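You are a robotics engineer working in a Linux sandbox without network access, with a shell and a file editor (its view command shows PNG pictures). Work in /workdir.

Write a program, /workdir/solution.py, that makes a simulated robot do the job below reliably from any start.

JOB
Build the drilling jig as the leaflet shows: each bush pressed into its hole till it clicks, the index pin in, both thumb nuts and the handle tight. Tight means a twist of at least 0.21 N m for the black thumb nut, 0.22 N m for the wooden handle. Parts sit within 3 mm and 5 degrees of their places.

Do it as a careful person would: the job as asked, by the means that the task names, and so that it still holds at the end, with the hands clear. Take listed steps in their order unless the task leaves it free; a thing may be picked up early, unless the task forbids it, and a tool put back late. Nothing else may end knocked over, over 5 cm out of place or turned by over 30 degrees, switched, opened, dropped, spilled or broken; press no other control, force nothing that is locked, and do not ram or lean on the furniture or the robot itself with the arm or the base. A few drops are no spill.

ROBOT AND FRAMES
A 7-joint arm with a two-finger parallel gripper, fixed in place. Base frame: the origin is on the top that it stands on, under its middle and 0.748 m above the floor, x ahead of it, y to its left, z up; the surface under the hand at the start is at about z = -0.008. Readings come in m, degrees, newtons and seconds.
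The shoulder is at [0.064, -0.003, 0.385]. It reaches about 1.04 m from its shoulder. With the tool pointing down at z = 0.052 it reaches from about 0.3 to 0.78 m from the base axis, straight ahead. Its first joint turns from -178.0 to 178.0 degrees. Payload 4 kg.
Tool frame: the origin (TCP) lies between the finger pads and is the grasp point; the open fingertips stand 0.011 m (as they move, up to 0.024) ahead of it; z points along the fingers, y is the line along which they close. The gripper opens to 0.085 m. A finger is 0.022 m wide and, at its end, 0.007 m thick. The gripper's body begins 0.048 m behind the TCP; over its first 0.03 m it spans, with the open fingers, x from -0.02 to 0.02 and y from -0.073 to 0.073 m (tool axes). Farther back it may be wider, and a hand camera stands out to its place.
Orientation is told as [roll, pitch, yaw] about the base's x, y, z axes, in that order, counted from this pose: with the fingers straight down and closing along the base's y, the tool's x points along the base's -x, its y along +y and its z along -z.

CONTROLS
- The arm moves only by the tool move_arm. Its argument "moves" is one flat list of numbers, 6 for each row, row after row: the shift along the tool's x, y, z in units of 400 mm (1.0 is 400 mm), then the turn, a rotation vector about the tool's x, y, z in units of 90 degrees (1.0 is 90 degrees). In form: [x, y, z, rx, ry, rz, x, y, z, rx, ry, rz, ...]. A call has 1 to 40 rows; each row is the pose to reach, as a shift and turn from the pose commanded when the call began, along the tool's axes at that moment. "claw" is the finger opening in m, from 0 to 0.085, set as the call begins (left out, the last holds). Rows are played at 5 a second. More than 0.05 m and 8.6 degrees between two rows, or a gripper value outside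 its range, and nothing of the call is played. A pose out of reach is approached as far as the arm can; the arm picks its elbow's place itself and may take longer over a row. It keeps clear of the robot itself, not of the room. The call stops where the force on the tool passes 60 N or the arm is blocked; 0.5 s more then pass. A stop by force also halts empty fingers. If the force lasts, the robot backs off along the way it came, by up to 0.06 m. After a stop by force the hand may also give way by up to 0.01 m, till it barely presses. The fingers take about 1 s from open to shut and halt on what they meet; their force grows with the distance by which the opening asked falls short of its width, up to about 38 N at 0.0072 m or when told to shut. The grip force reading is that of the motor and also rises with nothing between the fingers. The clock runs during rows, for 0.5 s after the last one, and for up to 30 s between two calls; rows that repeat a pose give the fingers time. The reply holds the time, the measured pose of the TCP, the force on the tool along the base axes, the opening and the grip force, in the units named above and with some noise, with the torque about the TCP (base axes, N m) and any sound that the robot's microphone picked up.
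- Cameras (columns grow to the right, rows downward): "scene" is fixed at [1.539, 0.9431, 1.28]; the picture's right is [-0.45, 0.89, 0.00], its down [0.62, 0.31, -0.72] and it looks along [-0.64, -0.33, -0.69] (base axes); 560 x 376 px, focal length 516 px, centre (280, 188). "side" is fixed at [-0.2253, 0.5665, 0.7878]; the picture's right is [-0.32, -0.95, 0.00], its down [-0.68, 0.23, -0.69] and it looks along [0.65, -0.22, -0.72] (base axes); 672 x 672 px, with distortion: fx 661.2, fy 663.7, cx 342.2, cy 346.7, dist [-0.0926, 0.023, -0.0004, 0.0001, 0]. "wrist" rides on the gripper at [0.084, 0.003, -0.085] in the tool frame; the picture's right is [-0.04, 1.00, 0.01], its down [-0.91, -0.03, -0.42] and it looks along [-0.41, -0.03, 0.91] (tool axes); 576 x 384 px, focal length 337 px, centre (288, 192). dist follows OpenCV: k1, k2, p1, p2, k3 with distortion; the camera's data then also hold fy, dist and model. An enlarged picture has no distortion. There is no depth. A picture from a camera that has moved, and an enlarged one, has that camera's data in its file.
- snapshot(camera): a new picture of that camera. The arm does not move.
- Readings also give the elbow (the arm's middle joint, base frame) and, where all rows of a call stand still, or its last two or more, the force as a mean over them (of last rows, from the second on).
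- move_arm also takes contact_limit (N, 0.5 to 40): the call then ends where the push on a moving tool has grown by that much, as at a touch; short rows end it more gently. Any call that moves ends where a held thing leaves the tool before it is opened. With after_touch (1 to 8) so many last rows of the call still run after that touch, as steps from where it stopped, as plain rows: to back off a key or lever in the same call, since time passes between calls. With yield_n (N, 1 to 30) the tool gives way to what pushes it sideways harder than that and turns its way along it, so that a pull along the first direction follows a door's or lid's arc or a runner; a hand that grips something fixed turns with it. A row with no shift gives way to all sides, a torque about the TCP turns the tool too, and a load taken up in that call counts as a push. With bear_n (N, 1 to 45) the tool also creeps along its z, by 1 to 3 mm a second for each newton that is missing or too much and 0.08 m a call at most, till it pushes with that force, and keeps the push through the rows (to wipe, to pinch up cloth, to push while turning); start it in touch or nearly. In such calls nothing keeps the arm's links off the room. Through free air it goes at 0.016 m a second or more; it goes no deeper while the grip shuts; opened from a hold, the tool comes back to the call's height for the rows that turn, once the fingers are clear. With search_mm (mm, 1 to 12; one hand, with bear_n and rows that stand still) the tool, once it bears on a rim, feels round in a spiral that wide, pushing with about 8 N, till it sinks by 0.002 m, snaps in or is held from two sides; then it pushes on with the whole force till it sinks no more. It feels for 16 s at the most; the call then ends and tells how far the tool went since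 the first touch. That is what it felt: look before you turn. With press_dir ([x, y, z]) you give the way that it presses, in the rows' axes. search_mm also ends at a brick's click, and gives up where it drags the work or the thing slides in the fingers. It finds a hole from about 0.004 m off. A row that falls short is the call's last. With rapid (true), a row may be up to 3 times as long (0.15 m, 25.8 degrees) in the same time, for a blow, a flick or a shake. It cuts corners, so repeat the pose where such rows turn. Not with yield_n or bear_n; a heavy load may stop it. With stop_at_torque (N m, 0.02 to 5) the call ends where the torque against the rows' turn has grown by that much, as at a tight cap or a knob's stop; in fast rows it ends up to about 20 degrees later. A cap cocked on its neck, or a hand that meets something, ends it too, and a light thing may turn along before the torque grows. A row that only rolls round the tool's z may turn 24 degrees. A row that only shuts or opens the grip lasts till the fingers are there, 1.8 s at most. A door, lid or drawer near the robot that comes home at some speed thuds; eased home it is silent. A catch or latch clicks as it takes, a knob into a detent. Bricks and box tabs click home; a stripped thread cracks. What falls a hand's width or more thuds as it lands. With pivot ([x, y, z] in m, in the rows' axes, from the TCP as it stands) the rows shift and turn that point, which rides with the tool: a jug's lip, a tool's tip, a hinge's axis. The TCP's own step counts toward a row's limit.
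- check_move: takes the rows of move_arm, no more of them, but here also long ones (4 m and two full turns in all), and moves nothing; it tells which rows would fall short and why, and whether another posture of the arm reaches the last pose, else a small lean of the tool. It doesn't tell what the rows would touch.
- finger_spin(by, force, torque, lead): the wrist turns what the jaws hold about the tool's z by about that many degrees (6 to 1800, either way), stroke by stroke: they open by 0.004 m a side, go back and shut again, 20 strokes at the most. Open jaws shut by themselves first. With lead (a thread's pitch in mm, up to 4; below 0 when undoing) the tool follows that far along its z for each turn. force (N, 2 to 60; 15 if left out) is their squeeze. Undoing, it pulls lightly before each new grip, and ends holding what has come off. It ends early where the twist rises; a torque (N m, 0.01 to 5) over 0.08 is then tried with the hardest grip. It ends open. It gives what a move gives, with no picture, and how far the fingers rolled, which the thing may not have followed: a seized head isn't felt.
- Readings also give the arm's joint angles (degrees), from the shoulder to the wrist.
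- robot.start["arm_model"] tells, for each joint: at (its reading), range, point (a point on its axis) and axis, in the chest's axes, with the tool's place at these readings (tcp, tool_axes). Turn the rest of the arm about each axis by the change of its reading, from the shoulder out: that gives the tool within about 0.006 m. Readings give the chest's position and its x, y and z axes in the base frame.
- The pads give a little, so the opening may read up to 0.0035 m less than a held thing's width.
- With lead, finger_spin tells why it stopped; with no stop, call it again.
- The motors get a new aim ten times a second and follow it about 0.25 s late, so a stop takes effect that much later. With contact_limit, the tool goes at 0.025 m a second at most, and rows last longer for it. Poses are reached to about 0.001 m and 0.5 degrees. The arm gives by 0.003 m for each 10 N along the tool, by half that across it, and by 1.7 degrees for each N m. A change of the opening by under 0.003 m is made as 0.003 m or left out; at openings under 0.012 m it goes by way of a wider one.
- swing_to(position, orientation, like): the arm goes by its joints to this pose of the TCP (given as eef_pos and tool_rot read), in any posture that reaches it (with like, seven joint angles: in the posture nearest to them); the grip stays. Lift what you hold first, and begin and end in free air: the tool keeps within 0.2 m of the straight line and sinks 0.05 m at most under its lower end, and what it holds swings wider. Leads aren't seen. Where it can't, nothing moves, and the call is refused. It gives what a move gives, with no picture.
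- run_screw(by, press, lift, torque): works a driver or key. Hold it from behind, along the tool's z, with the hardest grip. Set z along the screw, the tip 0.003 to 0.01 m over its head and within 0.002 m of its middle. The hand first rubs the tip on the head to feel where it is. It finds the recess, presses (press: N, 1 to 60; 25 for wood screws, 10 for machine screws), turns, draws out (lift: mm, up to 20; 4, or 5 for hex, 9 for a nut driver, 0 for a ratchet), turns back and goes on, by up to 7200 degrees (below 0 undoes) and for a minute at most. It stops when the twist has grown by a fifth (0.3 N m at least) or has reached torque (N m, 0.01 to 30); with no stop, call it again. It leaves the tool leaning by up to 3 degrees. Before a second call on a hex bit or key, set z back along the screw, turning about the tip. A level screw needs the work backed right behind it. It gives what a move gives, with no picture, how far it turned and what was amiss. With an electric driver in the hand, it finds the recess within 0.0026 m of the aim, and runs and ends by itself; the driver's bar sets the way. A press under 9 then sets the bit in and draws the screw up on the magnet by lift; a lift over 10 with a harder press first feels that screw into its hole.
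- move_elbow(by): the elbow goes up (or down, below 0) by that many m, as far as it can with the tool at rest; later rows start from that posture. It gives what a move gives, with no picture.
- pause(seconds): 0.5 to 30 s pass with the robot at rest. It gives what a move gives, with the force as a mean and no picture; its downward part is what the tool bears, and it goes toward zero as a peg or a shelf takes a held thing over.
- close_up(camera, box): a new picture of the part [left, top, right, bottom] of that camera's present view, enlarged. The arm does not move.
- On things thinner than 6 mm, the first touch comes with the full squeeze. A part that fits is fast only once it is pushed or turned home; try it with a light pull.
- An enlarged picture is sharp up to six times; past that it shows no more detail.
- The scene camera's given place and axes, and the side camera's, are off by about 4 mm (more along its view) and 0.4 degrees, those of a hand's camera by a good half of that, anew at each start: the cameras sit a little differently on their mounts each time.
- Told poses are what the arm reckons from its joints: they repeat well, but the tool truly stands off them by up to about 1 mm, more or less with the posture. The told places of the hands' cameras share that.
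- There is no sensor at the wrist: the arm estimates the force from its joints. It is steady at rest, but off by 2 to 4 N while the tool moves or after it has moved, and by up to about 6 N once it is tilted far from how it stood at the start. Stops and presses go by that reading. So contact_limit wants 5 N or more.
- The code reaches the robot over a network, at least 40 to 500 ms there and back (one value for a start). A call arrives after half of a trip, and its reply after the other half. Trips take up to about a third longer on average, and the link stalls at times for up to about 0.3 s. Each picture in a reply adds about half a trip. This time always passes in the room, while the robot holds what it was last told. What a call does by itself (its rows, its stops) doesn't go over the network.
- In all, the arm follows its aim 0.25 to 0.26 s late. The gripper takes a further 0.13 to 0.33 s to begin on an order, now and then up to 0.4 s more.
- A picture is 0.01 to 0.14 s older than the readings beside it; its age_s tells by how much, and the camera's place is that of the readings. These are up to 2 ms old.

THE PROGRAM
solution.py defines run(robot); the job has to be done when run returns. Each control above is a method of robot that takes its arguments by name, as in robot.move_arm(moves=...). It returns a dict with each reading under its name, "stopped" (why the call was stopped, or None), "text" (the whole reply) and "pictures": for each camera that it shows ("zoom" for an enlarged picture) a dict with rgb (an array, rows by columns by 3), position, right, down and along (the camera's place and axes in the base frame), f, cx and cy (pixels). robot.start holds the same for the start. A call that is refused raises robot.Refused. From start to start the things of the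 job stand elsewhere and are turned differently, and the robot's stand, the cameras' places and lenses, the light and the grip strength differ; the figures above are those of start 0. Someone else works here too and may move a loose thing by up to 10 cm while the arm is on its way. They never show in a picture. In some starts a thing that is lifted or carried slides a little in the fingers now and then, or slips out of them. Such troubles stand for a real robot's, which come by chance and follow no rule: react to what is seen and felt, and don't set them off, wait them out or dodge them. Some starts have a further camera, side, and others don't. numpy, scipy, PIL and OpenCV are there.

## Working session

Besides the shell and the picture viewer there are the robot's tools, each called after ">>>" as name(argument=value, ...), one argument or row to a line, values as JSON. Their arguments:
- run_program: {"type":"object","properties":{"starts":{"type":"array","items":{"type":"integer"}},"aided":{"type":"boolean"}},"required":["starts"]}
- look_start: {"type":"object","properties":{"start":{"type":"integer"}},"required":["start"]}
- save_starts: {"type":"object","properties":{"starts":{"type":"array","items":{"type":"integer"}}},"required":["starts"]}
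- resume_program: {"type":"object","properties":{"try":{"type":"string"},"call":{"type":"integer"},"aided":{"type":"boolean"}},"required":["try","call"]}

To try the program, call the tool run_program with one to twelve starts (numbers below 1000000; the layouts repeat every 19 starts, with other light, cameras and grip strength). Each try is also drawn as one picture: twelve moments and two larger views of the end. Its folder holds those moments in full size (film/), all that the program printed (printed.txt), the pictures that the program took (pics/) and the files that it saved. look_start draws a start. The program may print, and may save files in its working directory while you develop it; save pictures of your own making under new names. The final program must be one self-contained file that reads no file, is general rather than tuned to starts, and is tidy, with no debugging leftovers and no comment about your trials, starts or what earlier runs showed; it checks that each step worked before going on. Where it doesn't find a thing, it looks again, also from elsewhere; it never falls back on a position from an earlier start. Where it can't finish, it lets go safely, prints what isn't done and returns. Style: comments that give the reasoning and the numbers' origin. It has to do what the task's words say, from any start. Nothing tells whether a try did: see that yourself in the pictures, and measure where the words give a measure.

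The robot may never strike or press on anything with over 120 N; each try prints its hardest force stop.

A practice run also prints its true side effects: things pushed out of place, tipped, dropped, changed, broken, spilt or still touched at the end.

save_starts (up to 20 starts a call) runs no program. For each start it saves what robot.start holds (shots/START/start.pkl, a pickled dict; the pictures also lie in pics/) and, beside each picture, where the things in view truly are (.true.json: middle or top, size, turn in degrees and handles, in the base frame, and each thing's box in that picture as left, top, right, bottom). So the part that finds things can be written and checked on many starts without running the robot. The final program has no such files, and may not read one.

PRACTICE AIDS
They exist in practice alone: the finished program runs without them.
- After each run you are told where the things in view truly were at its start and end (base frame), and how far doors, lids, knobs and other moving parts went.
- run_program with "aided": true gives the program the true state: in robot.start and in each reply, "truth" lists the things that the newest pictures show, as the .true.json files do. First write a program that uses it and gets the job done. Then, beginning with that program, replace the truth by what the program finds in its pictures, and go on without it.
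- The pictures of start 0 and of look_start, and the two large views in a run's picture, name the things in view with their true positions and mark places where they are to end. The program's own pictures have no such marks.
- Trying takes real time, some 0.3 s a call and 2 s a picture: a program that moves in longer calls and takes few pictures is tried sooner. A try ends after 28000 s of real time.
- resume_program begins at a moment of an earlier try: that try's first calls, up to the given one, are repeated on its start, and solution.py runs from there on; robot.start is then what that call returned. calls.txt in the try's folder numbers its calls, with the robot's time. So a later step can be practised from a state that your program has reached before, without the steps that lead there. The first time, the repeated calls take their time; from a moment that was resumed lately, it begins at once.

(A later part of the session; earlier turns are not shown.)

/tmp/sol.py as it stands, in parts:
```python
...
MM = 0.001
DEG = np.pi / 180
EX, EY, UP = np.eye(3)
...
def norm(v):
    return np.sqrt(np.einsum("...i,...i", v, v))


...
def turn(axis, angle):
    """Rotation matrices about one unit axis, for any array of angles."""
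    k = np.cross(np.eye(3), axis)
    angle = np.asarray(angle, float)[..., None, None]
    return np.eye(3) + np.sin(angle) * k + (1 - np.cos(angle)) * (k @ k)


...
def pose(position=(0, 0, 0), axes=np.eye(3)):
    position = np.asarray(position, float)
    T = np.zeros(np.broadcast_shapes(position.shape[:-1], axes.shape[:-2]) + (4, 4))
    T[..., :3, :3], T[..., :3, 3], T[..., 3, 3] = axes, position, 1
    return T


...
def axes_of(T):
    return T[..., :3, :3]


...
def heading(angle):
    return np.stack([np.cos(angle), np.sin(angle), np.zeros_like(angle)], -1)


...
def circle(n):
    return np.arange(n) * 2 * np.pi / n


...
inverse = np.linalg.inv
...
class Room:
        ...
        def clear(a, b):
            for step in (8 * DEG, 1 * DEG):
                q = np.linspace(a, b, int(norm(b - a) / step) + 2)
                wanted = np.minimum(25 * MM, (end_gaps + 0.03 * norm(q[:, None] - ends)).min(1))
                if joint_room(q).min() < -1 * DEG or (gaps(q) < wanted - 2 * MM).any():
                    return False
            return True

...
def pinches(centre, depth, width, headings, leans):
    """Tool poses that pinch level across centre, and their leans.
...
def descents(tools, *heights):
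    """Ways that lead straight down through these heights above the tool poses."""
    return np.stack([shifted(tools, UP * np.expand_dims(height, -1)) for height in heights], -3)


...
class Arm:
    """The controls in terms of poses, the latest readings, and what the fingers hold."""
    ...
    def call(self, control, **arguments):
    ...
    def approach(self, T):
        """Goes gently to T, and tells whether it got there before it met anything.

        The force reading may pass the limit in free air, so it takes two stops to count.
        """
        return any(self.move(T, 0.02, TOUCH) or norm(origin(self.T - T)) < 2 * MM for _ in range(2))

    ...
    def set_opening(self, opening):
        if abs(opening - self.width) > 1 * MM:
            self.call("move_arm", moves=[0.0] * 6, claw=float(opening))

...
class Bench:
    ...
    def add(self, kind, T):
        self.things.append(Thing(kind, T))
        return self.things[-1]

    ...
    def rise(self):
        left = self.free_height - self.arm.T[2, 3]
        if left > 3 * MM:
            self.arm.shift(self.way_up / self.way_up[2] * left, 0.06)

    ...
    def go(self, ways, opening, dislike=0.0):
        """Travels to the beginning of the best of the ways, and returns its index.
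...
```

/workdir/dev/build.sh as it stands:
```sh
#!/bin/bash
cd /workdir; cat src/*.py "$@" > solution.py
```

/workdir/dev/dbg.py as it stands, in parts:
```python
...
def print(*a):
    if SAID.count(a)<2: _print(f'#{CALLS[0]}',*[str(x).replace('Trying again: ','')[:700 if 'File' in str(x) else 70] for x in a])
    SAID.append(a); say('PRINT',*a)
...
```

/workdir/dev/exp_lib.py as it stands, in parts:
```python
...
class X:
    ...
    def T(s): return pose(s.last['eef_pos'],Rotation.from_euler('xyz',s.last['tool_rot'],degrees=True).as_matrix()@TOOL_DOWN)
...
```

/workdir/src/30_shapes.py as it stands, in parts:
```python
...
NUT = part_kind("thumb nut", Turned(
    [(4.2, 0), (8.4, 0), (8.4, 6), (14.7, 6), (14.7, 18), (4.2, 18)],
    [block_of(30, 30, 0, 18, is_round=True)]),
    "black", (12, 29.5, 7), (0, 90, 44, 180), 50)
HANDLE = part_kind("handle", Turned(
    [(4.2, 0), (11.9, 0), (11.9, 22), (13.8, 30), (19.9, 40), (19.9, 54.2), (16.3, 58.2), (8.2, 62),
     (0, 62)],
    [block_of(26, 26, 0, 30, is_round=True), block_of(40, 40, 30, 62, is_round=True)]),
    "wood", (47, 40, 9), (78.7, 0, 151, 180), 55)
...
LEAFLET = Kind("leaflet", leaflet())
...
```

>>> run_program(
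  starts=[100,101,102,103,104,105,106,107,108,109,110,111],
)

```text
start 100: the program ran to its end; ended at 1868 s after 714 calls; force stops 0; side effects: none; picture: runs/019_start100/film.png
truly, at the start (base frame, m): jig plate middle [0.545, -0.028, 0.025], turned 152.0 degrees; red index pin middle [0.414, -0.19, 0.014], turned -143.0 degrees; beech fence middle [0.424, 0.159, 0.003], turned -138.0 degrees; aluminium spacer middle [0.631, 0.137, -0.002], turned -24.0 degrees; aluminium spacer middle [0.738, 0.029, -0.002], turned -92.0 degrees; gold drill bush middle [0.154, -0.035, 0.003], turned -171.0 degrees; gold drill bush middle [0.41, -0.122, 0.003], turned -124.0 degrees; silver drill bush middle [0.192, -0.175, 0.003], turned -64.0 degrees; silver drill bush middle [0.353, -0.194, 0.003], turned 53.0 degrees; silver drill bush middle [0.296, 0.049, 0.003], turned 144.0 degrees; silver drill bush middle [0.243, -0.007, 0.003], turned 68.0 degrees; gold drill bush middle [0.325, -0.236, 0.003], turned 90.0 degrees; black thumb nut middle [0.74, 0.234, 0.003], turned 101.0 degrees; black thumb nut middle [0.551, 0.323, 0.003], turned 105.0 degrees; wooden handle middle [0.679, 0.207, 0.011], turned -153.0 degrees; leaflet middle [0.307, 0.321, 0.126], turned 40.0 degrees
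truly, at the end (base frame, m): jig plate middle [0.545, -0.028, 0.025], turned 152.0 degrees; red index pin middle [0.66, -0.05, 0.02], turned -123.0 degrees; beech fence middle [0.529, -0.059, 0.027], turned 152.0 degrees; aluminium spacer middle [0.604, -0.099, 0.04], turned -21.0 degrees; aluminium spacer middle [0.453, -0.02, 0.04], turned -36.0 degrees; gold drill bush middle [0.632, -0.035, 0.016], turned 101.0 degrees; gold drill bush middle [0.462, 0.055, 0.016], turned -31.0 degrees; silver drill bush middle [0.547, 0.01, 0.016], turned 81.0 degrees; silver drill bush middle [0.491, 0.04, 0.016], turned -56.0 degrees; silver drill bush middle [0.519, 0.025, 0.016], turned 78.0 degrees; silver drill bush middle [0.576, -0.005, 0.016], turned 77.0 degrees; gold drill bush middle [0.604, -0.02, 0.016], turned 73.0 degrees; black thumb nut middle [0.454, -0.02, 0.053], turned 60.0 degrees; black thumb nut middle [0.604, -0.099, 0.053], turned 44.0 degrees; wooden handle middle [0.529, -0.059, 0.067], turned -79.0 degrees; drilled block middle [0.307, -0.111, 0.005], turned 42.0 degrees
#714 The jig is built.
#714 real 1847 cpu 144 pics 145

start 101: the program ran to its end; ended at 1932 s after 752 calls; force stops 0; side effects: none; picture: runs/019_start101/film.png
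truly, at the start (base frame, m): jig plate middle [0.495, 0.086, 0.023], turned 42.0 degrees; red index pin middle [0.199, -0.008, 0.012], turned -150.0 degrees; beech fence middle [0.462, 0.21, 0.001], turned 42.0 degrees; aluminium spacer middle [0.79, 0.218, -0.004], turned 128.0 degrees; aluminium spacer middle [0.687, 0.153, -0.004], turned 31.0 degrees; gold drill bush middle [0.594, -0.185, 0.001], turned -112.0 degrees; gold drill bush middle [0.203, -0.232, 0.001], turned 158.0 degrees; silver drill bush middle [0.3, -0.021, 0.001], turned -83.0 degrees; silver drill bush middle [0.424, -0.298, 0.001], turned -7.0 degrees; silver drill bush middle [0.59, -0.06, 0.001], turned 72.0 degrees; silver drill bush middle [0.327, 0.124, 0.001], turned -7.0 degrees; gold drill bush middle [0.284, -0.252, 0.001], turned -174.0 degrees; black thumb nut middle [0.577, 0.01, 0.001], turned 80.0 degrees; black thumb nut middle [0.638, -0.035, 0.001], turned 27.0 degrees; wooden handle middle [0.72, 0.347, 0.01], turned -29.0 degrees; drilled block middle [0.353, -0.13, 0.003], turned 47.0 degrees
truly, at the end (base frame, m): jig plate middle [0.495, 0.086, 0.023], turned 42.0 degrees; red index pin middle [0.435, -0.015, 0.018], turned -135.0 degrees; beech fence middle [0.472, 0.112, 0.025], turned 42.0 degrees; aluminium spacer middle [0.535, 0.169, 0.038], turned 142.0 degrees; aluminium spacer middle [0.409, 0.056, 0.038], turned -2.0 degrees; gold drill bush middle [0.602, 0.135, 0.014], turned -63.0 degrees; gold drill bush middle [0.459, 0.007, 0.014], turned -53.0 degrees; silver drill bush middle [0.507, 0.05, 0.014], turned -43.0 degrees; silver drill bush middle [0.578, 0.114, 0.014], turned -133.0 degrees; silver drill bush middle [0.554, 0.092, 0.014],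 turned 73.0 degrees; silver drill bush middle [0.53, 0.071, 0.014], turned 74.0 degrees; gold drill bush middle [0.483, 0.028, 0.014], turned -32.0 degrees; black thumb nut middle [0.408, 0.056, 0.051], turned 82.0 degrees; black thumb nut middle [0.535, 0.169, 0.051], turned 36.0 degrees; wooden handle middle [0.472, 0.112, 0.065], turned -18.0 degrees; leaflet middle [0.277, 0.277, 0.125], turned 46.0 degrees
#751 The jig is built.
#751 real 1989 cpu 195 pics 175

start 102: the program ran to its end; ended at 1835 s after 767 calls; force stops 0; side effects: none; picture: runs/019_start102/film.png
truly, at the start (base frame, m): jig plate middle [0.497, 0.093, 0.026], turned 44.0 degrees; red index pin middle [0.611, -0.048, 0.015], turned -127.0 degrees; beech fence middle [0.411, 0.16, 0.004], turned 44.0 degrees; aluminium spacer middle [0.668, 0.331, -0.001], turned -43.0 degrees; aluminium spacer middle [0.824, 0.326, -0.001], turned -101.0 degrees; gold drill bush middle [0.251, 0.014, 0.004], turned 127.0 degrees; gold drill bush middle [0.311, 0.027, 0.004], turned -66.0 degrees; silver drill bush middle [0.419, -0.239, 0.004], turned 79.0 degrees; silver drill bush middle [0.491, -0.069, 0.004], turned -82.0 degrees; silver drill bush middle [0.231, -0.236, 0.004], turned 26.0 degrees; silver drill bush middle [0.607, 0.035, 0.004], turned -103.0 degrees; gold drill bush middle [0.431, -0.165, 0.004], turned -94.0 degrees; black thumb nut middle [0.804, 0.002, 0.004], turned 125.0 degrees; black thumb nut middle [0.69, 0.268, 0.004], turned -81.0 degrees; wooden handle middle [0.7, 0.072, 0.013], turned 156.0 degrees; drilled block middle [0.331, -0.131, 0.006], turned 44.0 degrees
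truly, at the end (base frame, m): jig plate middle [0.497, 0.093, 0.026], turned 44.0 degrees; red index pin middle [0.44, -0.01, 0.021], turned -123.0 degrees; beech fence middle [0.473, 0.118, 0.028], turned 44.0 degrees; aluminium spacer middle [0.411, 0.059, 0.041], turned -107.0 degrees; aluminium spacer middle [0.533, 0.178, 0.041], turned 142.0 degrees; gold drill bush middle [0.487, 0.035, 0.017], turned 49.0 degrees; gold drill bush middle [0.464, 0.013, 0.017], turned -65.0 degrees; silver drill bush middle [0.579, 0.124, 0.017], turned -124.0 degrees; silver drill bush middle [0.533, 0.08, 0.017], turned -132.0 degrees; silver drill bush middle [0.556, 0.102, 0.017], turned -136.0 degrees; silver drill bush middle [0.51, 0.057, 0.017], turned 74.0 degrees; gold drill bush middle [0.601, 0.147, 0.017], turned -136.0 degrees; black thumb nut middle [0.412, 0.059, 0.054], turned 166.0 degrees; black thumb nut middle [0.533, 0.178, 0.054], turned -96.0 degrees; wooden handle middle [0.472, 0.119, 0.068], turned 75.0 degrees; leaflet middle [0.291, 0.265, 0.127], turned 44.0 degrees
#766 The jig is built.
#766 real 1973 cpu 172 pics 166

start 103: the program ran to its end; ended at 1761 s after 698 calls; force stops 0; side effects: none; picture: runs/019_start103/film.png
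truly, at the start (base frame, m): jig plate middle [0.595, 0.111, 0.026], turned -58.0 degrees; red index pin middle [0.674, -0.055, 0.015], turned 145.0 degrees; beech fence middle [0.346, 0.034, 0.004], turned 43.0 degrees; aluminium spacer middle [0.918, 0.148, -0.001], turned -101.0 degrees; aluminium spacer middle [0.606, 0.3, -0.001], turned -99.0 degrees; gold drill bush middle [0.511, -0.094, 0.004], turned 111.0 degrees; gold drill bush middle [0.442, 0.05, 0.004], turned -25.0 degrees; silver drill bush middle [0.276, -0.173, 0.004], turned 86.0 degrees; silver drill bush middle [0.637, -0.084, 0.004], turned -139.0 degrees; silver drill bush middle [0.328, -0.199, 0.004], turned 142.0 degrees; silver drill bush middle [0.555, -0.024, 0.004], turned 57.0 degrees; gold drill bush middle [0.462, -0.168, 0.004], turned -158.0 degrees; black thumb nut middle [0.707, 0.245, 0.004], turned -47.0 degrees; black thumb nut middle [0.745, 0.305, 0.004], turned 22.0 degrees; wooden handle middle [0.767, 0.407, 0.012], turned -124.0 degrees; drilled block middle [0.41, -0.079, 0.006], turned 64.0 degrees
truly, at the end (base frame, m): jig plate middle [0.595, 0.111, 0.026], turned -58.0 degrees; red index pin middle [0.505, 0.188, 0.021], turned 164.0 degrees; beech fence middle [0.624, 0.131, 0.028], turned -57.0 degrees; aluminium spacer middle [0.669, 0.059, 0.041], turned 175.0 degrees; aluminium spacer middle [0.579, 0.202, 0.041], turned -109.0 degrees; gold drill bush middle [0.625, -0.002, 0.017], turned 61.0 degrees; gold drill bush middle [0.523, 0.16, 0.017], turned -88.0 degrees; silver drill bush middle [0.574, 0.079, 0.017], turned -73.0 degrees; silver drill bush middle [0.557, 0.106, 0.017], turned -99.0 degrees; silver drill bush middle [0.591, 0.052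, 0.017], turned -73.0 degrees; silver drill bush middle [0.608, 0.025, 0.017], turned 112.0 degrees; gold drill bush middle [0.54, 0.133, 0.017], turned -44.0 degrees; black thumb nut middle [0.579, 0.202, 0.054], turned -56.0 degrees; black thumb nut middle [0.67, 0.058, 0.054], turned -15.0 degrees; wooden handle middle [0.624, 0.13, 0.068], turned -93.0 degrees; leaflet middle [0.414, 0.325, 0.127], turned 36.0 degrees
#694 The jig is built.
#694 real 1841 cpu 137 pics 142

start 104: the program ran to its end; ended at 2107 s after 843 calls; force stops 0; side effects: none; picture: runs/019_start104/film.png
truly, at the start (base frame, m): jig plate middle [0.639, 0.067, 0.024], turned 161.0 degrees; red index pin middle [0.506, -0.087, 0.013], turned 40.0 degrees; beech fence middle [0.505, 0.325, 0.002], turned 45.0 degrees; aluminium spacer middle [0.636, 0.36, -0.003], turned 146.0 degrees; aluminium spacer middle [0.616, 0.312, -0.003], turned 156.0 degrees; gold drill bush middle [0.393, 0.158, 0.002], turned -28.0 degrees; gold drill bush middle [0.368, -0.259, 0.002], turned -35.0 degrees; silver drill bush middle [0.249, -0.113, 0.002], turned -98.0 degrees; silver drill bush middle [0.36, 0.109, 0.002], turned 75.0 degrees; silver drill bush middle [0.474, 0.218, 0.002], turned -64.0 degrees; silver drill bush middle [0.332, 0.042, 0.002], turned -40.0 degrees; gold drill bush middle [0.325, 0.14, 0.002], turned 8.0 degrees; black thumb nut middle [0.76, 0.257, 0.002], turned -57.0 degrees; black thumb nut middle [0.791, 0.214, 0.002], turned -129.0 degrees; wooden handle middle [0.705, 0.324, 0.011], turned 174.0 degrees; drilled block middle [0.389, -0.067, 0.004], turned 36.0 degrees
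truly, at the end (base frame, m): jig plate middle [0.639, 0.067, 0.024], turned 161.0 degrees; red index pin middle [0.757, 0.065, 0.019], turned 56.0 degrees; beech fence middle [0.627, 0.034, 0.026], turned -19.0 degrees; aluminium spacer middle [0.709, 0.007, 0.039], turned -158.0 degrees; aluminium spacer middle [0.547, 0.061, 0.039], turned -177.0 degrees; gold drill bush middle [0.726, 0.075, 0.016], turned -97.0 degrees; gold drill bush middle [0.544, 0.136, 0.016], turned 77.0 degrees; silver drill bush middle [0.574, 0.126, 0.016], turned 165.0 degrees; silver drill bush middle [0.665, 0.095, 0.016], turned 116.0 degrees; silver drill bush middle [0.604, 0.116, 0.016], turned 105.0 degrees; silver drill bush middle [0.635, 0.105, 0.016], turned 128.0 degrees; gold drill bush middle [0.695, 0.085, 0.016], turned 103.0 degrees; black thumb nut middle [0.708, 0.007, 0.052], turned -102.0 degrees; black thumb nut middle [0.547, 0.061, 0.052], turned -162.0 degrees; wooden handle middle [0.628, 0.034, 0.066], turned 131.0 degrees; drilled block middle [0.389, -0.067, 0.004], turned 36.0 degrees
#840 The jig is built.
#840 real 2114 cpu 174 pics 178

start 105: the program ran to its end; ended at 1889 s after 762 calls; force stops 0; side effects: none; picture: runs/019_start105/film.png
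truly, at the start (base frame, m): jig plate middle [0.512, 0.155, 0.027], turned 45.0 degrees; red index pin middle [0.456, -0.152, 0.016], turned -67.0 degrees; beech fence middle [0.427, 0.242, 0.005], turned -125.0 degrees; aluminium spacer middle [0.687, 0.189, 0.0], turned 32.0 degrees; aluminium spacer middle [0.703, 0.285, 0.0], turned -66.0 degrees; gold drill bush middle [0.321, 0.119, 0.005], turned -119.0 degrees; gold drill bush middle [0.556, 0.044, 0.005], turned -72.0 degrees; silver drill bush middle [0.397, -0.19, 0.005], turned -77.0 degrees; silver drill bush middle [0.5, -0.012, 0.005], turned -160.0 degrees; silver drill bush middle [0.529, -0.104, 0.005], turned -33.0 degrees; silver drill bush middle [0.155, -0.007, 0.005], turned 105.0 degrees; gold drill bush middle [0.289, 0.015, 0.005], turned 105.0 degrees; black thumb nut middle [0.662, 0.093, 0.005], turned -83.0 degrees; black thumb nut middle [0.691, 0.336, 0.005], turned 169.0 degrees; wooden handle middle [0.586, 0.348, 0.014], turned 49.0 degrees; drilled block middle [0.362, -0.09, 0.007], turned 51.0 degrees
truly, at the end (base frame, m): jig plate middle [0.512, 0.155, 0.027], turned 45.0 degrees; red index pin middle [0.457, 0.051, 0.022], turned -17.0 degrees; beech fence middle [0.487, 0.18, 0.029], turned -135.0 degrees; aluminium spacer middle [0.547, 0.24, 0.042], turned 38.0 degrees; aluminium spacer middle [0.428, 0.12, 0.042], turned -142.0 degrees; gold drill bush middle [0.48, 0.074, 0.018], turned -60.0 degrees; gold drill bush middle [0.616, 0.21, 0.018], turned -87.0 degrees; silver drill bush middle [0.525, 0.119, 0.018], turned -17.0 degrees; silver drill bush middle [0.548, 0.142, 0.018], turned -43.0 degrees; silver drill bush middle [0.593, 0.187, 0.018], turned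 36.0 degrees; silver drill bush middle [0.571, 0.165, 0.018], turned -147.0 degrees; gold drill bush middle [0.503, 0.097, 0.018], turned 94.0 degrees; black thumb nut middle [0.547, 0.24, 0.055], turned -83.0 degrees; black thumb nut middle [0.427, 0.12, 0.055], turned 151.0 degrees; wooden handle middle [0.487, 0.18, 0.069], turned 74.0 degrees; leaflet middle [0.316, 0.348, 0.129], turned 46.0 degrees
#201 the silver bush slipped out of the fingers.
#220 the silver bush is not where it was.
#243 the silver bush is not where it was.
#762 The jig is built.
#762 real 2011 cpu 220 pics 178

start 106: the program ran to its end; ended at 1930 s after 775 calls; force stops 0; side effects: none; picture: runs/019_start106/film.png
truly, at the start (base frame, m): jig plate middle [0.138, -0.556, 0.03], turned 126.0 degrees; red index pin middle [-0.131, -0.365, 0.019], turned 149.0 degrees; beech fence middle [0.268, -0.339, 0.008], turned -38.0 degrees; aluminium spacer middle [0.222, -0.404, 0.003], turned -27.0 degrees; aluminium spacer middle [0.358, -0.652, 0.003], turned 59.0 degrees; gold drill bush middle [-0.081, -0.555, 0.008], turned -119.0 degrees; gold drill bush middle [0.058, -0.255, 0.008], turned -56.0 degrees; silver drill bush middle [0.096, -0.186, 0.008], turned -161.0 degrees; silver drill bush middle [-0.024, -0.163, 0.008], turned 11.0 degrees; silver drill bush middle [0.138, -0.312, 0.008], turned 166.0 degrees; silver drill bush middle [-0.134, -0.263, 0.008], turned 178.0 degrees; gold drill bush middle [0.044, -0.155, 0.008], turned -20.0 degrees; black thumb nut middle [0.455, -0.523, 0.008], turned -72.0 degrees; black thumb nut middle [0.533, -0.604, 0.008], turned -124.0 degrees; wooden handle middle [0.28, -0.437, 0.017], turned -42.0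 degrees; leaflet middle [0.329, -0.183, 0.132], turned -40.0 degrees
truly, at the end (base frame, m): jig plate middle [0.137, -0.556, 0.03], turned 126.0 degrees; red index pin middle [0.231, -0.627, 0.025], turned -157.0 degrees; beech fence middle [0.109, -0.576, 0.032], turned -54.0 degrees; aluminium spacer middle [0.159, -0.646, 0.045], turned -32.0 degrees; aluminium spacer middle [0.06, -0.507, 0.045], turned -32.0 degrees; gold drill bush middle [0.101, -0.444, 0.021], turned -160.0 degrees; gold drill bush middle [0.194, -0.574, 0.021], turned -162.0 degrees; silver drill bush middle [0.157, -0.522, 0.021], turned -147.0 degrees; silver drill bush middle [0.175, -0.548, 0.021], turned -173.0 degrees; silver drill bush middle [0.138, -0.496, 0.021], turned -156.0 degrees; silver drill bush middle [0.119, -0.47, 0.021], turned 154.0 degrees; gold drill bush middle [0.212, -0.6, 0.021], turned 0.0 degrees; black thumb nut middle [0.158, -0.645, 0.058], turned -109.0 degrees; black thumb nut middle [0.059, -0.507, 0.058], turned 172.0 degrees; wooden handle middle [0.109, -0.576, 0.072], turned -32.0 degrees; drilled block middle [-0.004, -0.317, 0.01], turned -39.0 degrees
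#775 The jig is built.
#775 real 1928 cpu 157 pics 161

start 107: the program ran to its end; ended at 1966 s after 841 calls; force stops 0; side effects: none; picture: runs/019_start107/film.png
truly, at the start (base frame, m): jig plate middle [0.714, 0.16, 0.03], turned -39.0 degrees; red index pin middle [0.621, 0.062, 0.019], turned 41.0 degrees; beech fence middle [0.429, 0.264, 0.008], turned 55.0 degrees; aluminium spacer middle [0.544, 0.37, 0.003], turned -62.0 degrees; aluminium spacer middle [0.91, 0.334, 0.003], turned 3.0 degrees; gold drill bush middle [0.294, -0.049, 0.008], turned 33.0 degrees; gold drill bush middle [0.5, -0.132, 0.008], turned -69.0 degrees; silver drill bush middle [0.27, 0.05, 0.008], turned -2.0 degrees; silver drill bush middle [0.316, 0.079, 0.008], turned -156.0 degrees; silver drill bush middle [0.528, 0.064, 0.008], turned 142.0 degrees; silver drill bush middle [0.56, -0.108, 0.008], turned -23.0 degrees; gold drill bush middle [0.42, 0.146, 0.008], turned -112.0 degrees; black thumb nut middle [0.52, 0.172, 0.008], turned 69.0 degrees; black thumb nut middle [0.703, 0.383, 0.008], turned -132.0 degrees; wooden handle middle [0.823, 0.358, 0.017], turned 14.0 degrees; drilled block middle [0.456, -0.033, 0.01], turned 50.0 degrees
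truly, at the end (base frame, m): jig plate middle [0.689, 0.135, 0.03], turned -60.0 degrees; red index pin middle [0.604, 0.215, 0.025], turned -2.0 degrees; beech fence middle [0.719, 0.152, 0.032], turned -60.0 degrees; aluminium spacer middle [0.677, 0.225, 0.045], turned -140.0 degrees; aluminium spacer middle [0.762, 0.079, 0.045], turned -82.0 degrees; gold drill bush middle [0.635, 0.159, 0.022], turned -131.0 degrees; gold drill bush middle [0.715, 0.02, 0.022], turned -138.0 degrees; silver drill bush middle [0.651, 0.131, 0.022], turned 94.0 degrees; silver drill bush middle [0.667, 0.104, 0.022], turned 136.0 degrees; silver drill bush middle [0.699, 0.048, 0.022], turned -155.0 degrees; silver drill bush middle [0.683, 0.076, 0.022], turned -147.0 degrees; gold drill bush middle [0.619, 0.187, 0.022], turned -93.0 degrees; black thumb nut middle [0.677, 0.226, 0.058], turned 58.0 degrees; black thumb nut middle [0.762, 0.079, 0.058], turned -160.0 degrees; wooden handle middle [0.72, 0.152, 0.072], turned -99.0 degrees; drilled block middle [0.456, -0.033, 0.01], turned 50.0 degrees
#405 the silver bush slipped out of the fingers.
#839 The jig is built.
#839 real 2043 cpu 195 pics 181

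start 108: the program ran to its end; ended at 2033 s after 693 calls; force stops 0; side effects: none; picture: runs/019_start108/film.png
truly, at the start (base frame, m): jig plate middle [0.471, 0.161, 0.026], turned 44.0 degrees; red index pin middle [0.376, -0.122, 0.015], turned -38.0 degrees; beech fence middle [0.388, 0.231, 0.004], turned -133.0 degrees; aluminium spacer middle [0.645, 0.082, -0.001], turned -38.0 degrees; aluminium spacer middle [0.805, 0.271, -0.001], turned -17.0 degrees; gold drill bush middle [0.156, -0.101, 0.004], turned -172.0 degrees; gold drill bush middle [0.527, 0.007, 0.004], turned -30.0 degrees; silver drill bush middle [0.189, 0.021, 0.004], turned -175.0 degrees; silver drill bush middle [0.41, -0.13, 0.004], turned -134.0 degrees; silver drill bush middle [0.573, -0.031, 0.004], turned -161.0 degrees; silver drill bush middle [0.303, 0.03, 0.004], turned 91.0 degrees; gold drill bush middle [0.223, -0.197, 0.004], turned -140.0 degrees; black thumb nut middle [0.687, 0.385, 0.004], turned 60.0 degrees; black thumb nut middle [0.589, 0.079, 0.004], turned -148.0 degrees; wooden handle middle [0.727, 0.267, 0.013], turned -33.0 degrees; leaflet middle [0.312, 0.36, 0.128], turned 49.0 degrees
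truly, at the end (base frame, m): jig plate middle [0.471, 0.161, 0.026], turned 44.0 degrees; red index pin middle [0.414, 0.058, 0.021], turned 9.0 degrees; beech fence middle [0.447, 0.187, 0.028], turned -136.0 degrees; aluminium spacer middle [0.508, 0.246, 0.041], turned 35.0 degrees; aluminium spacer middle [0.385, 0.127, 0.041], turned 52.0 degrees; gold drill bush middle [0.438, 0.081, 0.017], turned 58.0 degrees; gold drill bush middle [0.576, 0.214, 0.017], turned -90.0 degrees; silver drill bush middle [0.507, 0.147, 0.017], turned -31.0 degrees; silver drill bush middle [0.553, 0.192, 0.017], turned -108.0 degrees; silver drill bush middle [0.53, 0.169, 0.017], turned -123.0 degrees; silver drill bush middle [0.484, 0.125, 0.017], turned -31.0 degrees; gold drill bush middle [0.461, 0.103, 0.017], turned -31.0 degrees; black thumb nut middle [0.386, 0.127, 0.054], turned 47.0 degrees; black thumb nut middle [0.508, 0.245, 0.054], turned -136.0 degrees; wooden handle middle [0.447, 0.186, 0.068], turned -9.0 degrees; leaflet middle [0.312, 0.36, 0.128], turned 49.0 degrees
#337 the silver bush is not where it was.
#690 The jig is built.
#690 real 1974 cpu 169 pics 155

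start 109: the program ran to its end; ended at 2083 s after 825 calls; force stops 0; side effects: none; picture: runs/019_start109/film.png
truly, at the start (base frame, m): jig plate middle [0.478, 0.218, 0.029], turned 177.0 degrees; red index pin middle [0.648, 0.16, 0.018], turned 11.0 degrees; beech fence middle [0.452, 0.082, 0.007], turned -167.0 degrees; aluminium spacer middle [0.489, 0.352, 0.002], turned -86.0 degrees; aluminium spacer middle [0.065, 0.245, 0.002], turned 30.0 degrees; gold drill bush middle [0.752, 0.117, 0.007], turned -104.0 degrees; gold drill bush middle [0.707, 0.072, 0.007], turned -138.0 degrees; silver drill bush middle [0.721, 0.364, 0.007], turned -137.0 degrees; silver drill bush middle [0.631, 0.06, 0.007], turned 80.0 degrees; silver drill bush middle [0.74, 0.033, 0.007], turned 4.0 degrees; silver drill bush middle [0.451, 0.389, 0.007], turned 159.0 degrees; gold drill bush middle [0.545, 0.328, 0.007], turned -168.0 degrees; black thumb nut middle [0.574, 0.38, 0.007], turned 72.0 degrees; black thumb nut middle [0.247, 0.304, 0.007], turned 146.0 degrees; wooden handle middle [0.218, 0.07, 0.016], turned -147.0 degrees; leaflet middle [0.498, -0.074, 0.13], turned -176.0 degrees
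truly, at the end (base frame, m): jig plate middle [0.478, 0.218, 0.029], turned 176.0 degrees; red index pin middle [0.591, 0.246, 0.024], turned 27.0 degrees; beech fence middle [0.475, 0.183, 0.031], turned 176.0 degrees; aluminium spacer middle [0.559, 0.177, 0.044], turned -101.0 degrees; aluminium spacer middle [0.391, 0.189, 0.044], turned -42.0 degrees; gold drill bush middle [0.56, 0.248, 0.02], turned 120.0 degrees; gold drill bush middle [0.528, 0.25, 0.02], turned 166.0 degrees; silver drill bush middle [0.432, 0.256, 0.02], turned 143.0 degrees; silver drill bush middle [0.464, 0.254, 0.02], turned 142.0 degrees; silver drill bush middle [0.496, 0.252, 0.02], turned 78.0 degrees; silver drill bush middle [0.4, 0.258, 0.02], turned 26.0 degrees; gold drill bush middle [0.368, 0.26, 0.02], turned 176.0 degrees; black thumb nut middle [0.39, 0.188, 0.057], turned 56.0 degrees; black thumb nut middle [0.56, 0.178, 0.057], turned 98.0 degrees; wooden handle middle [0.475, 0.183, 0.071], turned -42.0 degrees; leaflet middle [0.498, -0.074, 0.13], turned -176.0 degrees
#209 the gold bush slipped out of the fingers.
#234 the gold bush slipped out of the fingers.
#825 The jig is built.
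#825 real 2036 cpu 214 pics 177

start 110: the program ran to its end; ended at 1989 s after 849 calls; force stops 0; side effects: none; picture: runs/019_start110/film.png
truly, at the start (base frame, m): jig plate middle [0.432, -0.132, 0.026], turned 27.0 degrees; red index pin middle [0.32, 0.042, 0.015], turned 119.0 degrees; beech fence middle [0.595, -0.016, 0.004], turned -49.0 degrees; aluminium spacer middle [0.718, -0.172, -0.001], turned -17.0 degrees; aluminium spacer middle [0.611, -0.157, -0.001], turned -166.0 degrees; gold drill bush middle [0.171, -0.103, 0.004], turned -64.0 degrees; gold drill bush middle [0.348, 0.276, 0.004], turned -177.0 degrees; silver drill bush middle [0.163, 0.085, 0.004], turned 101.0 degrees; silver drill bush middle [0.356, 0.194, 0.004], turned 61.0 degrees; silver drill bush middle [0.395, 0.234, 0.004], turned 51.0 degrees; silver drill bush middle [0.251, -0.079, 0.004], turned 28.0 degrees; gold drill bush middle [0.37, 0.0, 0.004], turned -60.0 degrees; black thumb nut middle [0.459, -0.309, 0.004], turned -104.0 degrees; black thumb nut middle [0.527, -0.221, 0.004], turned -55.0 degrees; wooden handle middle [0.614, -0.285, 0.013], turned -71.0 degrees; leaflet middle [0.668, 0.138, 0.127], turned -50.0 degrees
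truly, at the end (base frame, m): jig plate middle [0.432, -0.132, 0.026], turned 27.0 degrees; red index pin middle [0.348, -0.214, 0.021], turned 88.0 degrees; beech fence middle [0.417, -0.101, 0.028], turned 26.0 degrees; aluminium spacer middle [0.492, -0.062, 0.041], turned -42.0 degrees; aluminium spacer middle [0.34, -0.14, 0.041], turned 125.0 degrees; gold drill bush middle [0.405, -0.185, 0.017], turned -171.0 degrees; gold drill bush middle [0.548, -0.113, 0.017], turned -164.0 degrees; silver drill bush middle [0.433, -0.171, 0.017], turned 57.0 degrees; silver drill bush middle [0.519, -0.127, 0.017], turned -141.0 degrees; silver drill bush middle [0.49, -0.142, 0.017], turned -164.0 degrees; silver drill bush middle [0.462, -0.156, 0.017], turned 47.0 degrees; gold drill bush middle [0.376, -0.199, 0.017], turned -135.0 degrees; black thumb nut middle [0.492, -0.063, 0.054], turned -97.0 degrees; black thumb nut middle [0.34, -0.139, 0.054], turned -88.0 degrees; wooden handle middle [0.416, -0.101, 0.068], turned -159.0 degrees; leaflet middle [0.668, 0.138, 0.127], turned -50.0 degrees
#757 the handle slipped out of the fingers.
#846 The jig is built.
#846 real 2021 cpu 200 pics 169

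start 111: the program ran to its end; ended at 1934 s after 756 calls; force stops 0; side effects: none; picture: runs/019_start111/film.png
truly, at the start (base frame, m): jig plate middle [0.06, -0.567, 0.025], turned 41.0 degrees; red index pin middle [-0.153, -0.383, 0.014], turned 112.0 degrees; beech fence middle [0.19, -0.383, 0.003], turned -40.0 degrees; aluminium spacer middle [0.282, -0.545, -0.002], turned 67.0 degrees; aluminium spacer middle [0.296, -0.397, -0.002], turned 126.0 degrees; gold drill bush middle [0.07, -0.222, 0.003], turned 21.0 degrees; gold drill bush middle [0.023, -0.391, 0.003], turned -124.0 degrees; silver drill bush middle [-0.18, -0.209, 0.003], turned 164.0 degrees; silver drill bush middle [-0.087, -0.499, 0.003], turned 117.0 degrees; silver drill bush middle [0.013, -0.261, 0.003], turned 118.0 degrees; silver drill bush middle [-0.018, -0.442, 0.003], turned 69.0 degrees; gold drill bush middle [-0.016, -0.211, 0.003], turned -77.0 degrees; black thumb nut middle [0.362, -0.484, 0.003], turned -87.0 degrees; black thumb nut middle [0.413, -0.77, 0.003], turned 52.0 degrees; wooden handle middle [0.408, -0.582, 0.012], turned 56.0 degrees; leaflet middle [0.332, -0.227, 0.126], turned -40.0 degrees
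truly, at the end (base frame, m): jig plate middle [0.06, -0.567, 0.025], turned 41.0 degrees; red index pin middle [-0.003, -0.667, 0.02], turned 142.0 degrees; beech fence middle [0.037, -0.539, 0.027], turned -139.0 degrees; aluminium spacer middle [0.101, -0.484, 0.04], turned 79.0 degrees; aluminium spacer middle [-0.028, -0.595, 0.04], turned 63.0 degrees; gold drill bush middle [0.022, -0.645, 0.016], turned 15.0 degrees; gold drill bush middle [0.168, -0.52, 0.016], turned 23.0 degrees; silver drill bush middle [0.143, -0.541, 0.016], turned -154.0 degrees; silver drill bush middle [0.071, -0.604, 0.016], turned 23.0 degrees; silver drill bush middle [0.119, -0.562, 0.016], turned 100.0 degrees; silver drill bush middle [0.095, -0.583, 0.016], turned -5.0 degrees; gold drill bush middle [0.046, -0.624, 0.016], turned -21.0 degrees; black thumb nut middle [-0.027, -0.595, 0.053], turned -131.0 degrees; black thumb nut middle [0.102, -0.485, 0.053], turned 139.0 degrees; wooden handle middle [0.037, -0.54, 0.067], turned -25.0 degrees; drilled block middle [-0.066, -0.311, 0.005], turned -40.0 degrees
#756 The jig is built.
#756 real 1952 cpu 165 pics 158
```

```bash
cd /workdir; grep -h "torque asked" runs/019*/log.txt | sed -e 's/.*Tz/Tz/' -e 's/the twist.*for//' | head -40 | paste - - | cut -c1-200; ls runs | head -30 | tr '\n' ' '
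```

```text
Tz 0.09 w 0.0448  {'fingers rolled': 44.0, 'strokes': 2}	Tz 0.0 w 0.0448  {'fingers rolled': 43.0, 'strokes': 2}
Tz 0.15 w 0.058  {'fingers rolled': 11.0, 'strokes': 2}	Tz 0.14 w 0.0452  {'fingers rolled': 31.0, 'strokes': 2}
Tz -0.02 w 0.0444  {'fingers rolled': 2.0, 'strokes': 2}	Tz 0.06 w 0.058  {'fingers rolled': 11.0, 'strokes': 2}
Tz -0.11 w 0.0416  {'fingers rolled': 11.0, 'strokes': 2}	Tz -0.04 w 0.0416  {'fingers rolled': 21.0, 'strokes': 2}
Tz -0.14 w 0.058  {'fingers rolled': 2.0, 'strokes': 2}	Tz -0.01 w 0.042  {'fingers rolled': 11.0, 'strokes': 2}
Tz -0.11 w 0.042  {'fingers rolled': 11.0, 'strokes': 2}	Tz 0.0 w 0.0576  {'fingers rolled': 330.0, 'strokes': 9}
Tz 0.26 w 0.0421  {'fingers rolled': 11.0, 'strokes': 2}	Tz 0.2 w 0.0421  {'fingers rolled': 11.0, 'strokes': 2}
Tz 0.23 w 0.0587  {'fingers rolled': 266.0, 'strokes': 5}	Tz -0.09 w 0.0421  {'fingers rolled': 11.0, 'strokes': 2}
Tz -0.24 w 0.0421  {'fingers rolled': 11.0, 'strokes': 2}	Tz -0.24 w 0.058  {'fingers rolled': 11.0, 'strokes': 2}
Tz 0.43 w 0.042  {'fingers rolled': 2.0, 'strokes': 2}	Tz 0.44 w 0.0447  {'fingers rolled': 54.0, 'strokes': 2}
Tz 0.45 w 0.0577  {'fingers rolled': 10.0, 'strokes': 2}	Tz 0.22 w 0.042  {'fingers rolled': 11.0, 'strokes': 2}
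Tz 0.22 w 0.042  {'fingers rolled': 11.0, 'strokes': 2}	Tz 0.09 w 0.0588  {'fingers rolled': 1.0, 'strokes': 2}
Tz 0.04 w 0.0418  {'fingers rolled': 54.0, 'strokes': 2}	Tz 0.02 w 0.0418  {'fingers rolled': 1.0, 'strokes': 2}
Tz 0.03 w 0.0577  {'fingers rolled': 2.0, 'strokes': 2}	Tz 0.15 w 0.0416  {'fingers rolled': 695.0, 'strokes': 6}
Tz 0.13 w 0.0416  {'fingers rolled': 2.0, 'strokes': 2}	Tz 0.17 w 0.0581  {'fingers rolled': 11.0, 'strokes': 2}
Tz -0.04 w 0.0416  {'fingers rolled': 10.0, 'strokes': 2}	Tz 0.05 w 0.0449  {'fingers rolled': 52.0, 'strokes': 2}
Tz -0.05 w 0.0575  {'fingers rolled': 2.0, 'strokes': 2}	Tz -0.08 w 0.042  {'fingers rolled': 11.0, 'strokes': 2}
Tz 0.04 w 0.0441  {'fingers rolled': 21.0, 'strokes': 2}	Tz 0.08 w 0.058  {'fingers rolled': 11.0, 'strokes': 2}
002_start1 004_start1 005_start1 006_start1 007_start0 008_start0 009_start0 010_start0 010_start18 011_start1005 011_start1006 011_start11 011_start12 011_start2 011_start3 011_start4 011_start6 012_start0 012_start1 012_start13 013_start0 013_start1 013_start13 013_start14 013_start4 014_start1 014_start11 014_start12 014_start14 014_start2 
```

```bash
cd /workdir && for r in runs/019*; do echo $r $(grep -h "torque asked" $r/log.txt | sed -e 's/.*Tz//' -e 's/ w .*//') $(tail -1 $r/calls.txt | cut -c1-30); done; grep -h "finger_spin" runs/019_start106/log.txt | sed -e "s/{'by.*1.25}//" -e 's/  */ /g' | cut -c1-200; ls dev
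```

```text
runs/019_start100 0.09 0.0 0.15 714 1867.7 s move_arm
runs/019_start101 0.14 -0.02 0.06 751 1932.3 s move_arm
runs/019_start102 -0.11 -0.04 -0.14 766 1835.0 s move_arm
runs/019_start103 -0.01 -0.11 0.0 694 1761.2 s move_arm
runs/019_start104 0.26 0.2 0.23 840 2107.0 s move_arm
runs/019_start105 -0.09 -0.24 -0.24 762 1889.1 s move_arm
runs/019_start106 0.43 0.44 0.45 775 1929.6 s move_arm
runs/019_start107 0.22 0.22 0.09 839 1965.9 s move_arm
runs/019_start108 0.04 0.02 0.03 690 2032.6 s move_arm
runs/019_start109 0.15 0.13 0.17 825 2082.8 s move_arm
runs/019_start110 -0.04 0.05 -0.05 846 1988.7 s move_arm
runs/019_start111 -0.08 0.04 0.08 756 1934.2 s move_arm
 1209.2 #648 . finger_spin [ 158.3 -645. 83.1] F [-0.7, 1.5, 0.6] Tz 0.24 w 0.0415 {'fingers rolled': 720.0, 'strokes': 5}
 1270.8 #650 . finger_spin [ 158.3 -645. 80.4] F [0.1, 0.8, 0.9] Tz 0.18 w 0.042 {'fingers rolled': 720.0, 'strokes': 5}
 1334.0 #652 . finger_spin [ 159.7 -646.2 77.8] F [-0.6, 1.3, 1.4] Tz 0.35 w 0.0415 {'fingers rolled': 720.0, 'strokes': 5}
 1347.6 #654 . finger_spin [ 158.5 -644.8 78.1] F [0.3, 0.8, 0.9] Tz 0.43 w 0.042 the twist at the wrist rose to the torque asked for {'fingers rolled': 2.0, 'strokes': 2}
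 1481.8 #701 . finger_spin [ 59.4 -506.6 83. ] F [-0.1, 1.2, 0.5] Tz 0.38 w 0.0447 {'fingers rolled': 720.0, 'strokes': 5}
 1544.1 #703 . finger_spin [ 59.2 -506.1 81.3] F [1.4, 0.9, 0.2] Tz 0.3 w 0.0447 {'fingers rolled': 720.0, 'strokes': 6}
 1607.0 #705 . finger_spin [ 59.3 -505.9 77.7] F [0.7, 1.0, 1.0] Tz 0.3 w 0.0447 {'fingers rolled': 720.0, 'strokes': 6}
 1623.7 #707 . finger_spin [ 58.6 -506.1 78. ] F [-0.2, 0.5, -0.4] Tz 0.44 w 0.0447 the twist at the wrist rose to the torque asked for {'fingers rolled': 54.0, 'strokes': 2}
 1769.7 #760 . finger_spin [ 109.3 -576. 106.8] F [0.7, 0.5, 0.4] Tz 0.23 w 0.058 {'fingers rolled': 720.0, 'strokes': 5}
 1833.1 #762 . finger_spin [ 109.5 -576.1 104.6] F [0.7, 0.4, 0.2] Tz 0.43 w 0.058 {'fingers rolled': 720.0, 'strokes': 5}
 1899.0 #764 . finger_spin [ 109. -575.8 100.8] F [1.8, 0.0, 1.5] Tz 0.41 w 0.058 {'fingers rolled': 720.0, 'strokes': 5}
 1913.2 #766 . finger_spin [ 109.3 -575.8 100.6] F [1.5, 0.1, 0.3] Tz 0.45 w 0.0577 the twist at the wrist rose to the torque asked for {'fingers rolled': 10.0, 'strokes': 2}
base0.py
build.sh
dbg.py
ed.py
ev_fence.py
ev_hold.py
ev_ident.py
ev_leaf.py
ev_plan.py
ev_reident.py
ev_shape.py
ev_spots.py
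ev_take.py
exp_lib.py
extra.pkl
grid.py
hold_view.py
id_view.py
judge.py
kin0.py
lg.sh
lib.py
mk_extra.py
mont.py
plan_view.py
show.py
t_data.py
t_drop.py
t_fence.py
t_job.py
t_settle.py
t_survey.py
truth.py
```

```bash
cd /workdir && cat > dev/t_torque.py <<'E'

def run(robot):
    arm=Arm(robot); b=Bench(arm); b.table=-0.001; b.table_felt=True; b.free_height=arm.T[2,3]
    b.add(LEAFLET,pose((0.329,-0.183,b.table),turn(UP,-40*DEG))@pose((0,-.0965,0)))
    for kind,at,sign in ((HANDLE,(.1093,-.5758,.042),-1),(NUT,(.1585,-.645,.05),-1),(NUT,(.059,-.5062,.05),1)):
        centre=np.array(at)+UP*(b.table+kind.grip_at)
        tools,_=pinches(centre,kind.grip_depth,kind.grip_width,circle(12),[0])
        tool=tools[b.go(descents(tools,70*MM,0),kind.grip_width+12*MM,5*np.abs(tools[:,:3,1]@heading(126*DEG)))]
        print(kind.name,arm.approach(tool)); arm.set_opening(0)
        t0=arm.call('pause',seconds=1)['ft_torque'][2]; T0=arm.T; out=[]
        for k in range(24):
            arm.call('move_arm',moves=[0,0,0,0,0,sign*(.4 if k<16 else 2)/90])
            r=arm.call('pause',seconds=.5); d=Rotation.from_matrix(axes_of(inverse(T0)@arm.T)).as_rotvec()[2]/DEG
            out.append(f"{d:.1f}:{r['ft_torque'][2]-t0:.2f}")
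            if abs(r['ft_torque'][2]-t0)>.9: break
        print(' '.join(out),arm.sounds); arm.set_opening(kind.grip_width+12*MM)
    b.rise()
E
dev/build.sh dev/t_torque.py
```

```text
(no output)
```

>>> resume_program(
  try="019_start106",
  call=775,
)

```text
start 106: the program ran to its end; ended at 2140 s after 164 calls; force stops 0; side effects: none; picture: runs/020_start106/film.png
truly, at the start (base frame, m): jig plate middle [0.138, -0.556, 0.03], turned 126.0 degrees; red index pin middle [-0.131, -0.365, 0.019], turned 149.0 degrees; beech fence middle [0.268, -0.339, 0.008], turned -38.0 degrees; aluminium spacer middle [0.222, -0.404, 0.003], turned -27.0 degrees; aluminium spacer middle [0.358, -0.652, 0.003], turned 59.0 degrees; gold drill bush middle [-0.081, -0.555, 0.008], turned -119.0 degrees; gold drill bush middle [0.058, -0.255, 0.008], turned -56.0 degrees; silver drill bush middle [0.096, -0.186, 0.008], turned -161.0 degrees; silver drill bush middle [-0.024, -0.163, 0.008], turned 11.0 degrees; silver drill bush middle [0.138, -0.312, 0.008], turned 166.0 degrees; silver drill bush middle [-0.134, -0.263, 0.008], turned 178.0 degrees; gold drill bush middle [0.044, -0.155, 0.008], turned -20.0 degrees; black thumb nut middle [0.455, -0.523, 0.008], turned -72.0 degrees; black thumb nut middle [0.533, -0.604, 0.008], turned -124.0 degrees; wooden handle middle [0.28, -0.437, 0.017], turned -42.0 degrees; leaflet middle [0.329, -0.183, 0.132], turned -40.0 degrees
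truly, at the end (base frame, m): jig plate middle [0.138, -0.556, 0.03], turned 126.0 degrees; red index pin middle [0.231, -0.626, 0.025], turned -157.0 degrees; beech fence middle [0.11, -0.576, 0.032], turned -54.0 degrees; aluminium spacer middle [0.159, -0.646, 0.045], turned -32.0 degrees; aluminium spacer middle [0.06, -0.507, 0.045], turned -32.0 degrees; gold drill bush middle [0.1, -0.444, 0.021], turned -159.0 degrees; gold drill bush middle [0.194, -0.574, 0.021], turned -162.0 degrees; silver drill bush middle [0.157, -0.522, 0.021], turned -147.0 degrees; silver drill bush middle [0.175, -0.548, 0.021], turned -173.0 degrees; silver drill bush middle [0.138, -0.496, 0.021], turned -156.0 degrees; silver drill bush middle [0.119, -0.47, 0.021], turned 155.0 degrees; gold drill bush middle [0.213, -0.6, 0.021], turned 1.0 degrees; black thumb nut middle [0.159, -0.645, 0.058], turned -105.0 degrees; black thumb nut middle [0.059, -0.507, 0.058], turned 170.0 degrees; wooden handle middle [0.109, -0.576, 0.072], turned -14.0 degrees; drilled block middle [-0.004, -0.317, 0.01], turned -39.0 degrees
handle True
-0.3:-0.21 -0.5:-0.55 -1.0:-0.61 -1.3:-0.56 -1.7:-0.75 -2.1:-0.76 -2.4:-0.10 -2.7:-0.14 -3.2:-0.75 -3.5:0.04 -4.0:-0.67 -4.5:-0.02 -4.8:-0.02 -5.2:-0.70 -5.5:-0.73 -6.3:-0.69 -8.2:-0.21 -10.0:-0.78 -12.2:0.07 -13.9:-0.41 -16.3:-0.10 -18.3:-0.04 -20.2:-0.36 -22.4:-0.41 
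thumb nut True
-0.4:0.04 -0.6:0.38 -1.0:0.37 -1.5:0.36 -2.0:0.02 -2.2:0.13 -2.7:0.05 -3.3:0.22 -3.5:0.49 -4.1:0.48 -4.3:0.21 -4.9:0.13 -5.4:0.45 -5.6:0.16 -6.3:0.46 -6.4:0.25 -8.6:0.27 -10.7:0.44 -12.6:0.19 -14.9:0.47 -16.7:0.10 -18.0:0.18 -19.9:0.20 -21.9:0.05 
thumb nut True
0.7:0.42 0.9:0.12 1.6:0.21 1.7:0.24 2.3:0.39 2.6:0.37 3.0:-0.01 3.4:0.03 3.8:0.14 4.3:0.02 4.6:0.08 5.1:-0.05 5.4:0.02 5.8:-0.18 6.2:0.07 6.6:-0.07 8.8:-0.06 10.7:-0.19 12.2:0.25 13.9:0.31 16.2:0.72 18.0:0.65 19.8:1.01
```

```bash
cd /workdir && cat > dev/t_torque.py <<'E'

def run(robot):
    arm=Arm(robot); b=Bench(arm); b.table=-0.001; b.table_felt=True; b.free_height=arm.T[2,3]
    b.add(LEAFLET,pose((0.329,-0.183,b.table),turn(UP,-40*DEG))@pose((0,-.0965,0)))
    first=[1]
    for kind,at in ((NUT,(.1585,-.645,.05)),(HANDLE,(.1093,-.5758,.042))):
        centre=np.array(at)+UP*(b.table+kind.grip_at)
        def yaw():
            tr=robot.snapshot(camera='wrist')['truth']; t=min([t for t in tr if kind.name in t['name']],key=lambda t:norm(np.array(t['centre'][:2])-at[:2]))
            if first: print(t); first.clear()
            return t['yaw']
        tools,_=pinches(centre,kind.grip_depth,kind.grip_width,circle(12),[0])
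        tool=tools[b.go(descents(tools,70*MM,0),kind.grip_width+12*MM,5*np.abs(tools[:,:3,1]@heading(126*DEG)))]
        print(kind.name,arm.approach(tool),yaw())
        for by,tq in [(20,.4),(-20,.15),(-20,.22),(-20,.3),(-20,.38),(-20,.5),(-40,.8),(90,.05),(40,.1),(40,.15),(40,.22),(40,.3),(40,.4),(40,.5),(40,.7)]:
            r=arm.call('finger_spin',by=by,force=15,torque=tq,lead=1.25*np.sign(by))
            print(by,tq,r['fingers rolled'],r['strokes'],arm.stopped[-22:],yaw(),arm.sounds)
            arm.approach(tool)
    b.rise()
E
dev/build.sh dev/t_torque.py
```

```text
(no output)
```

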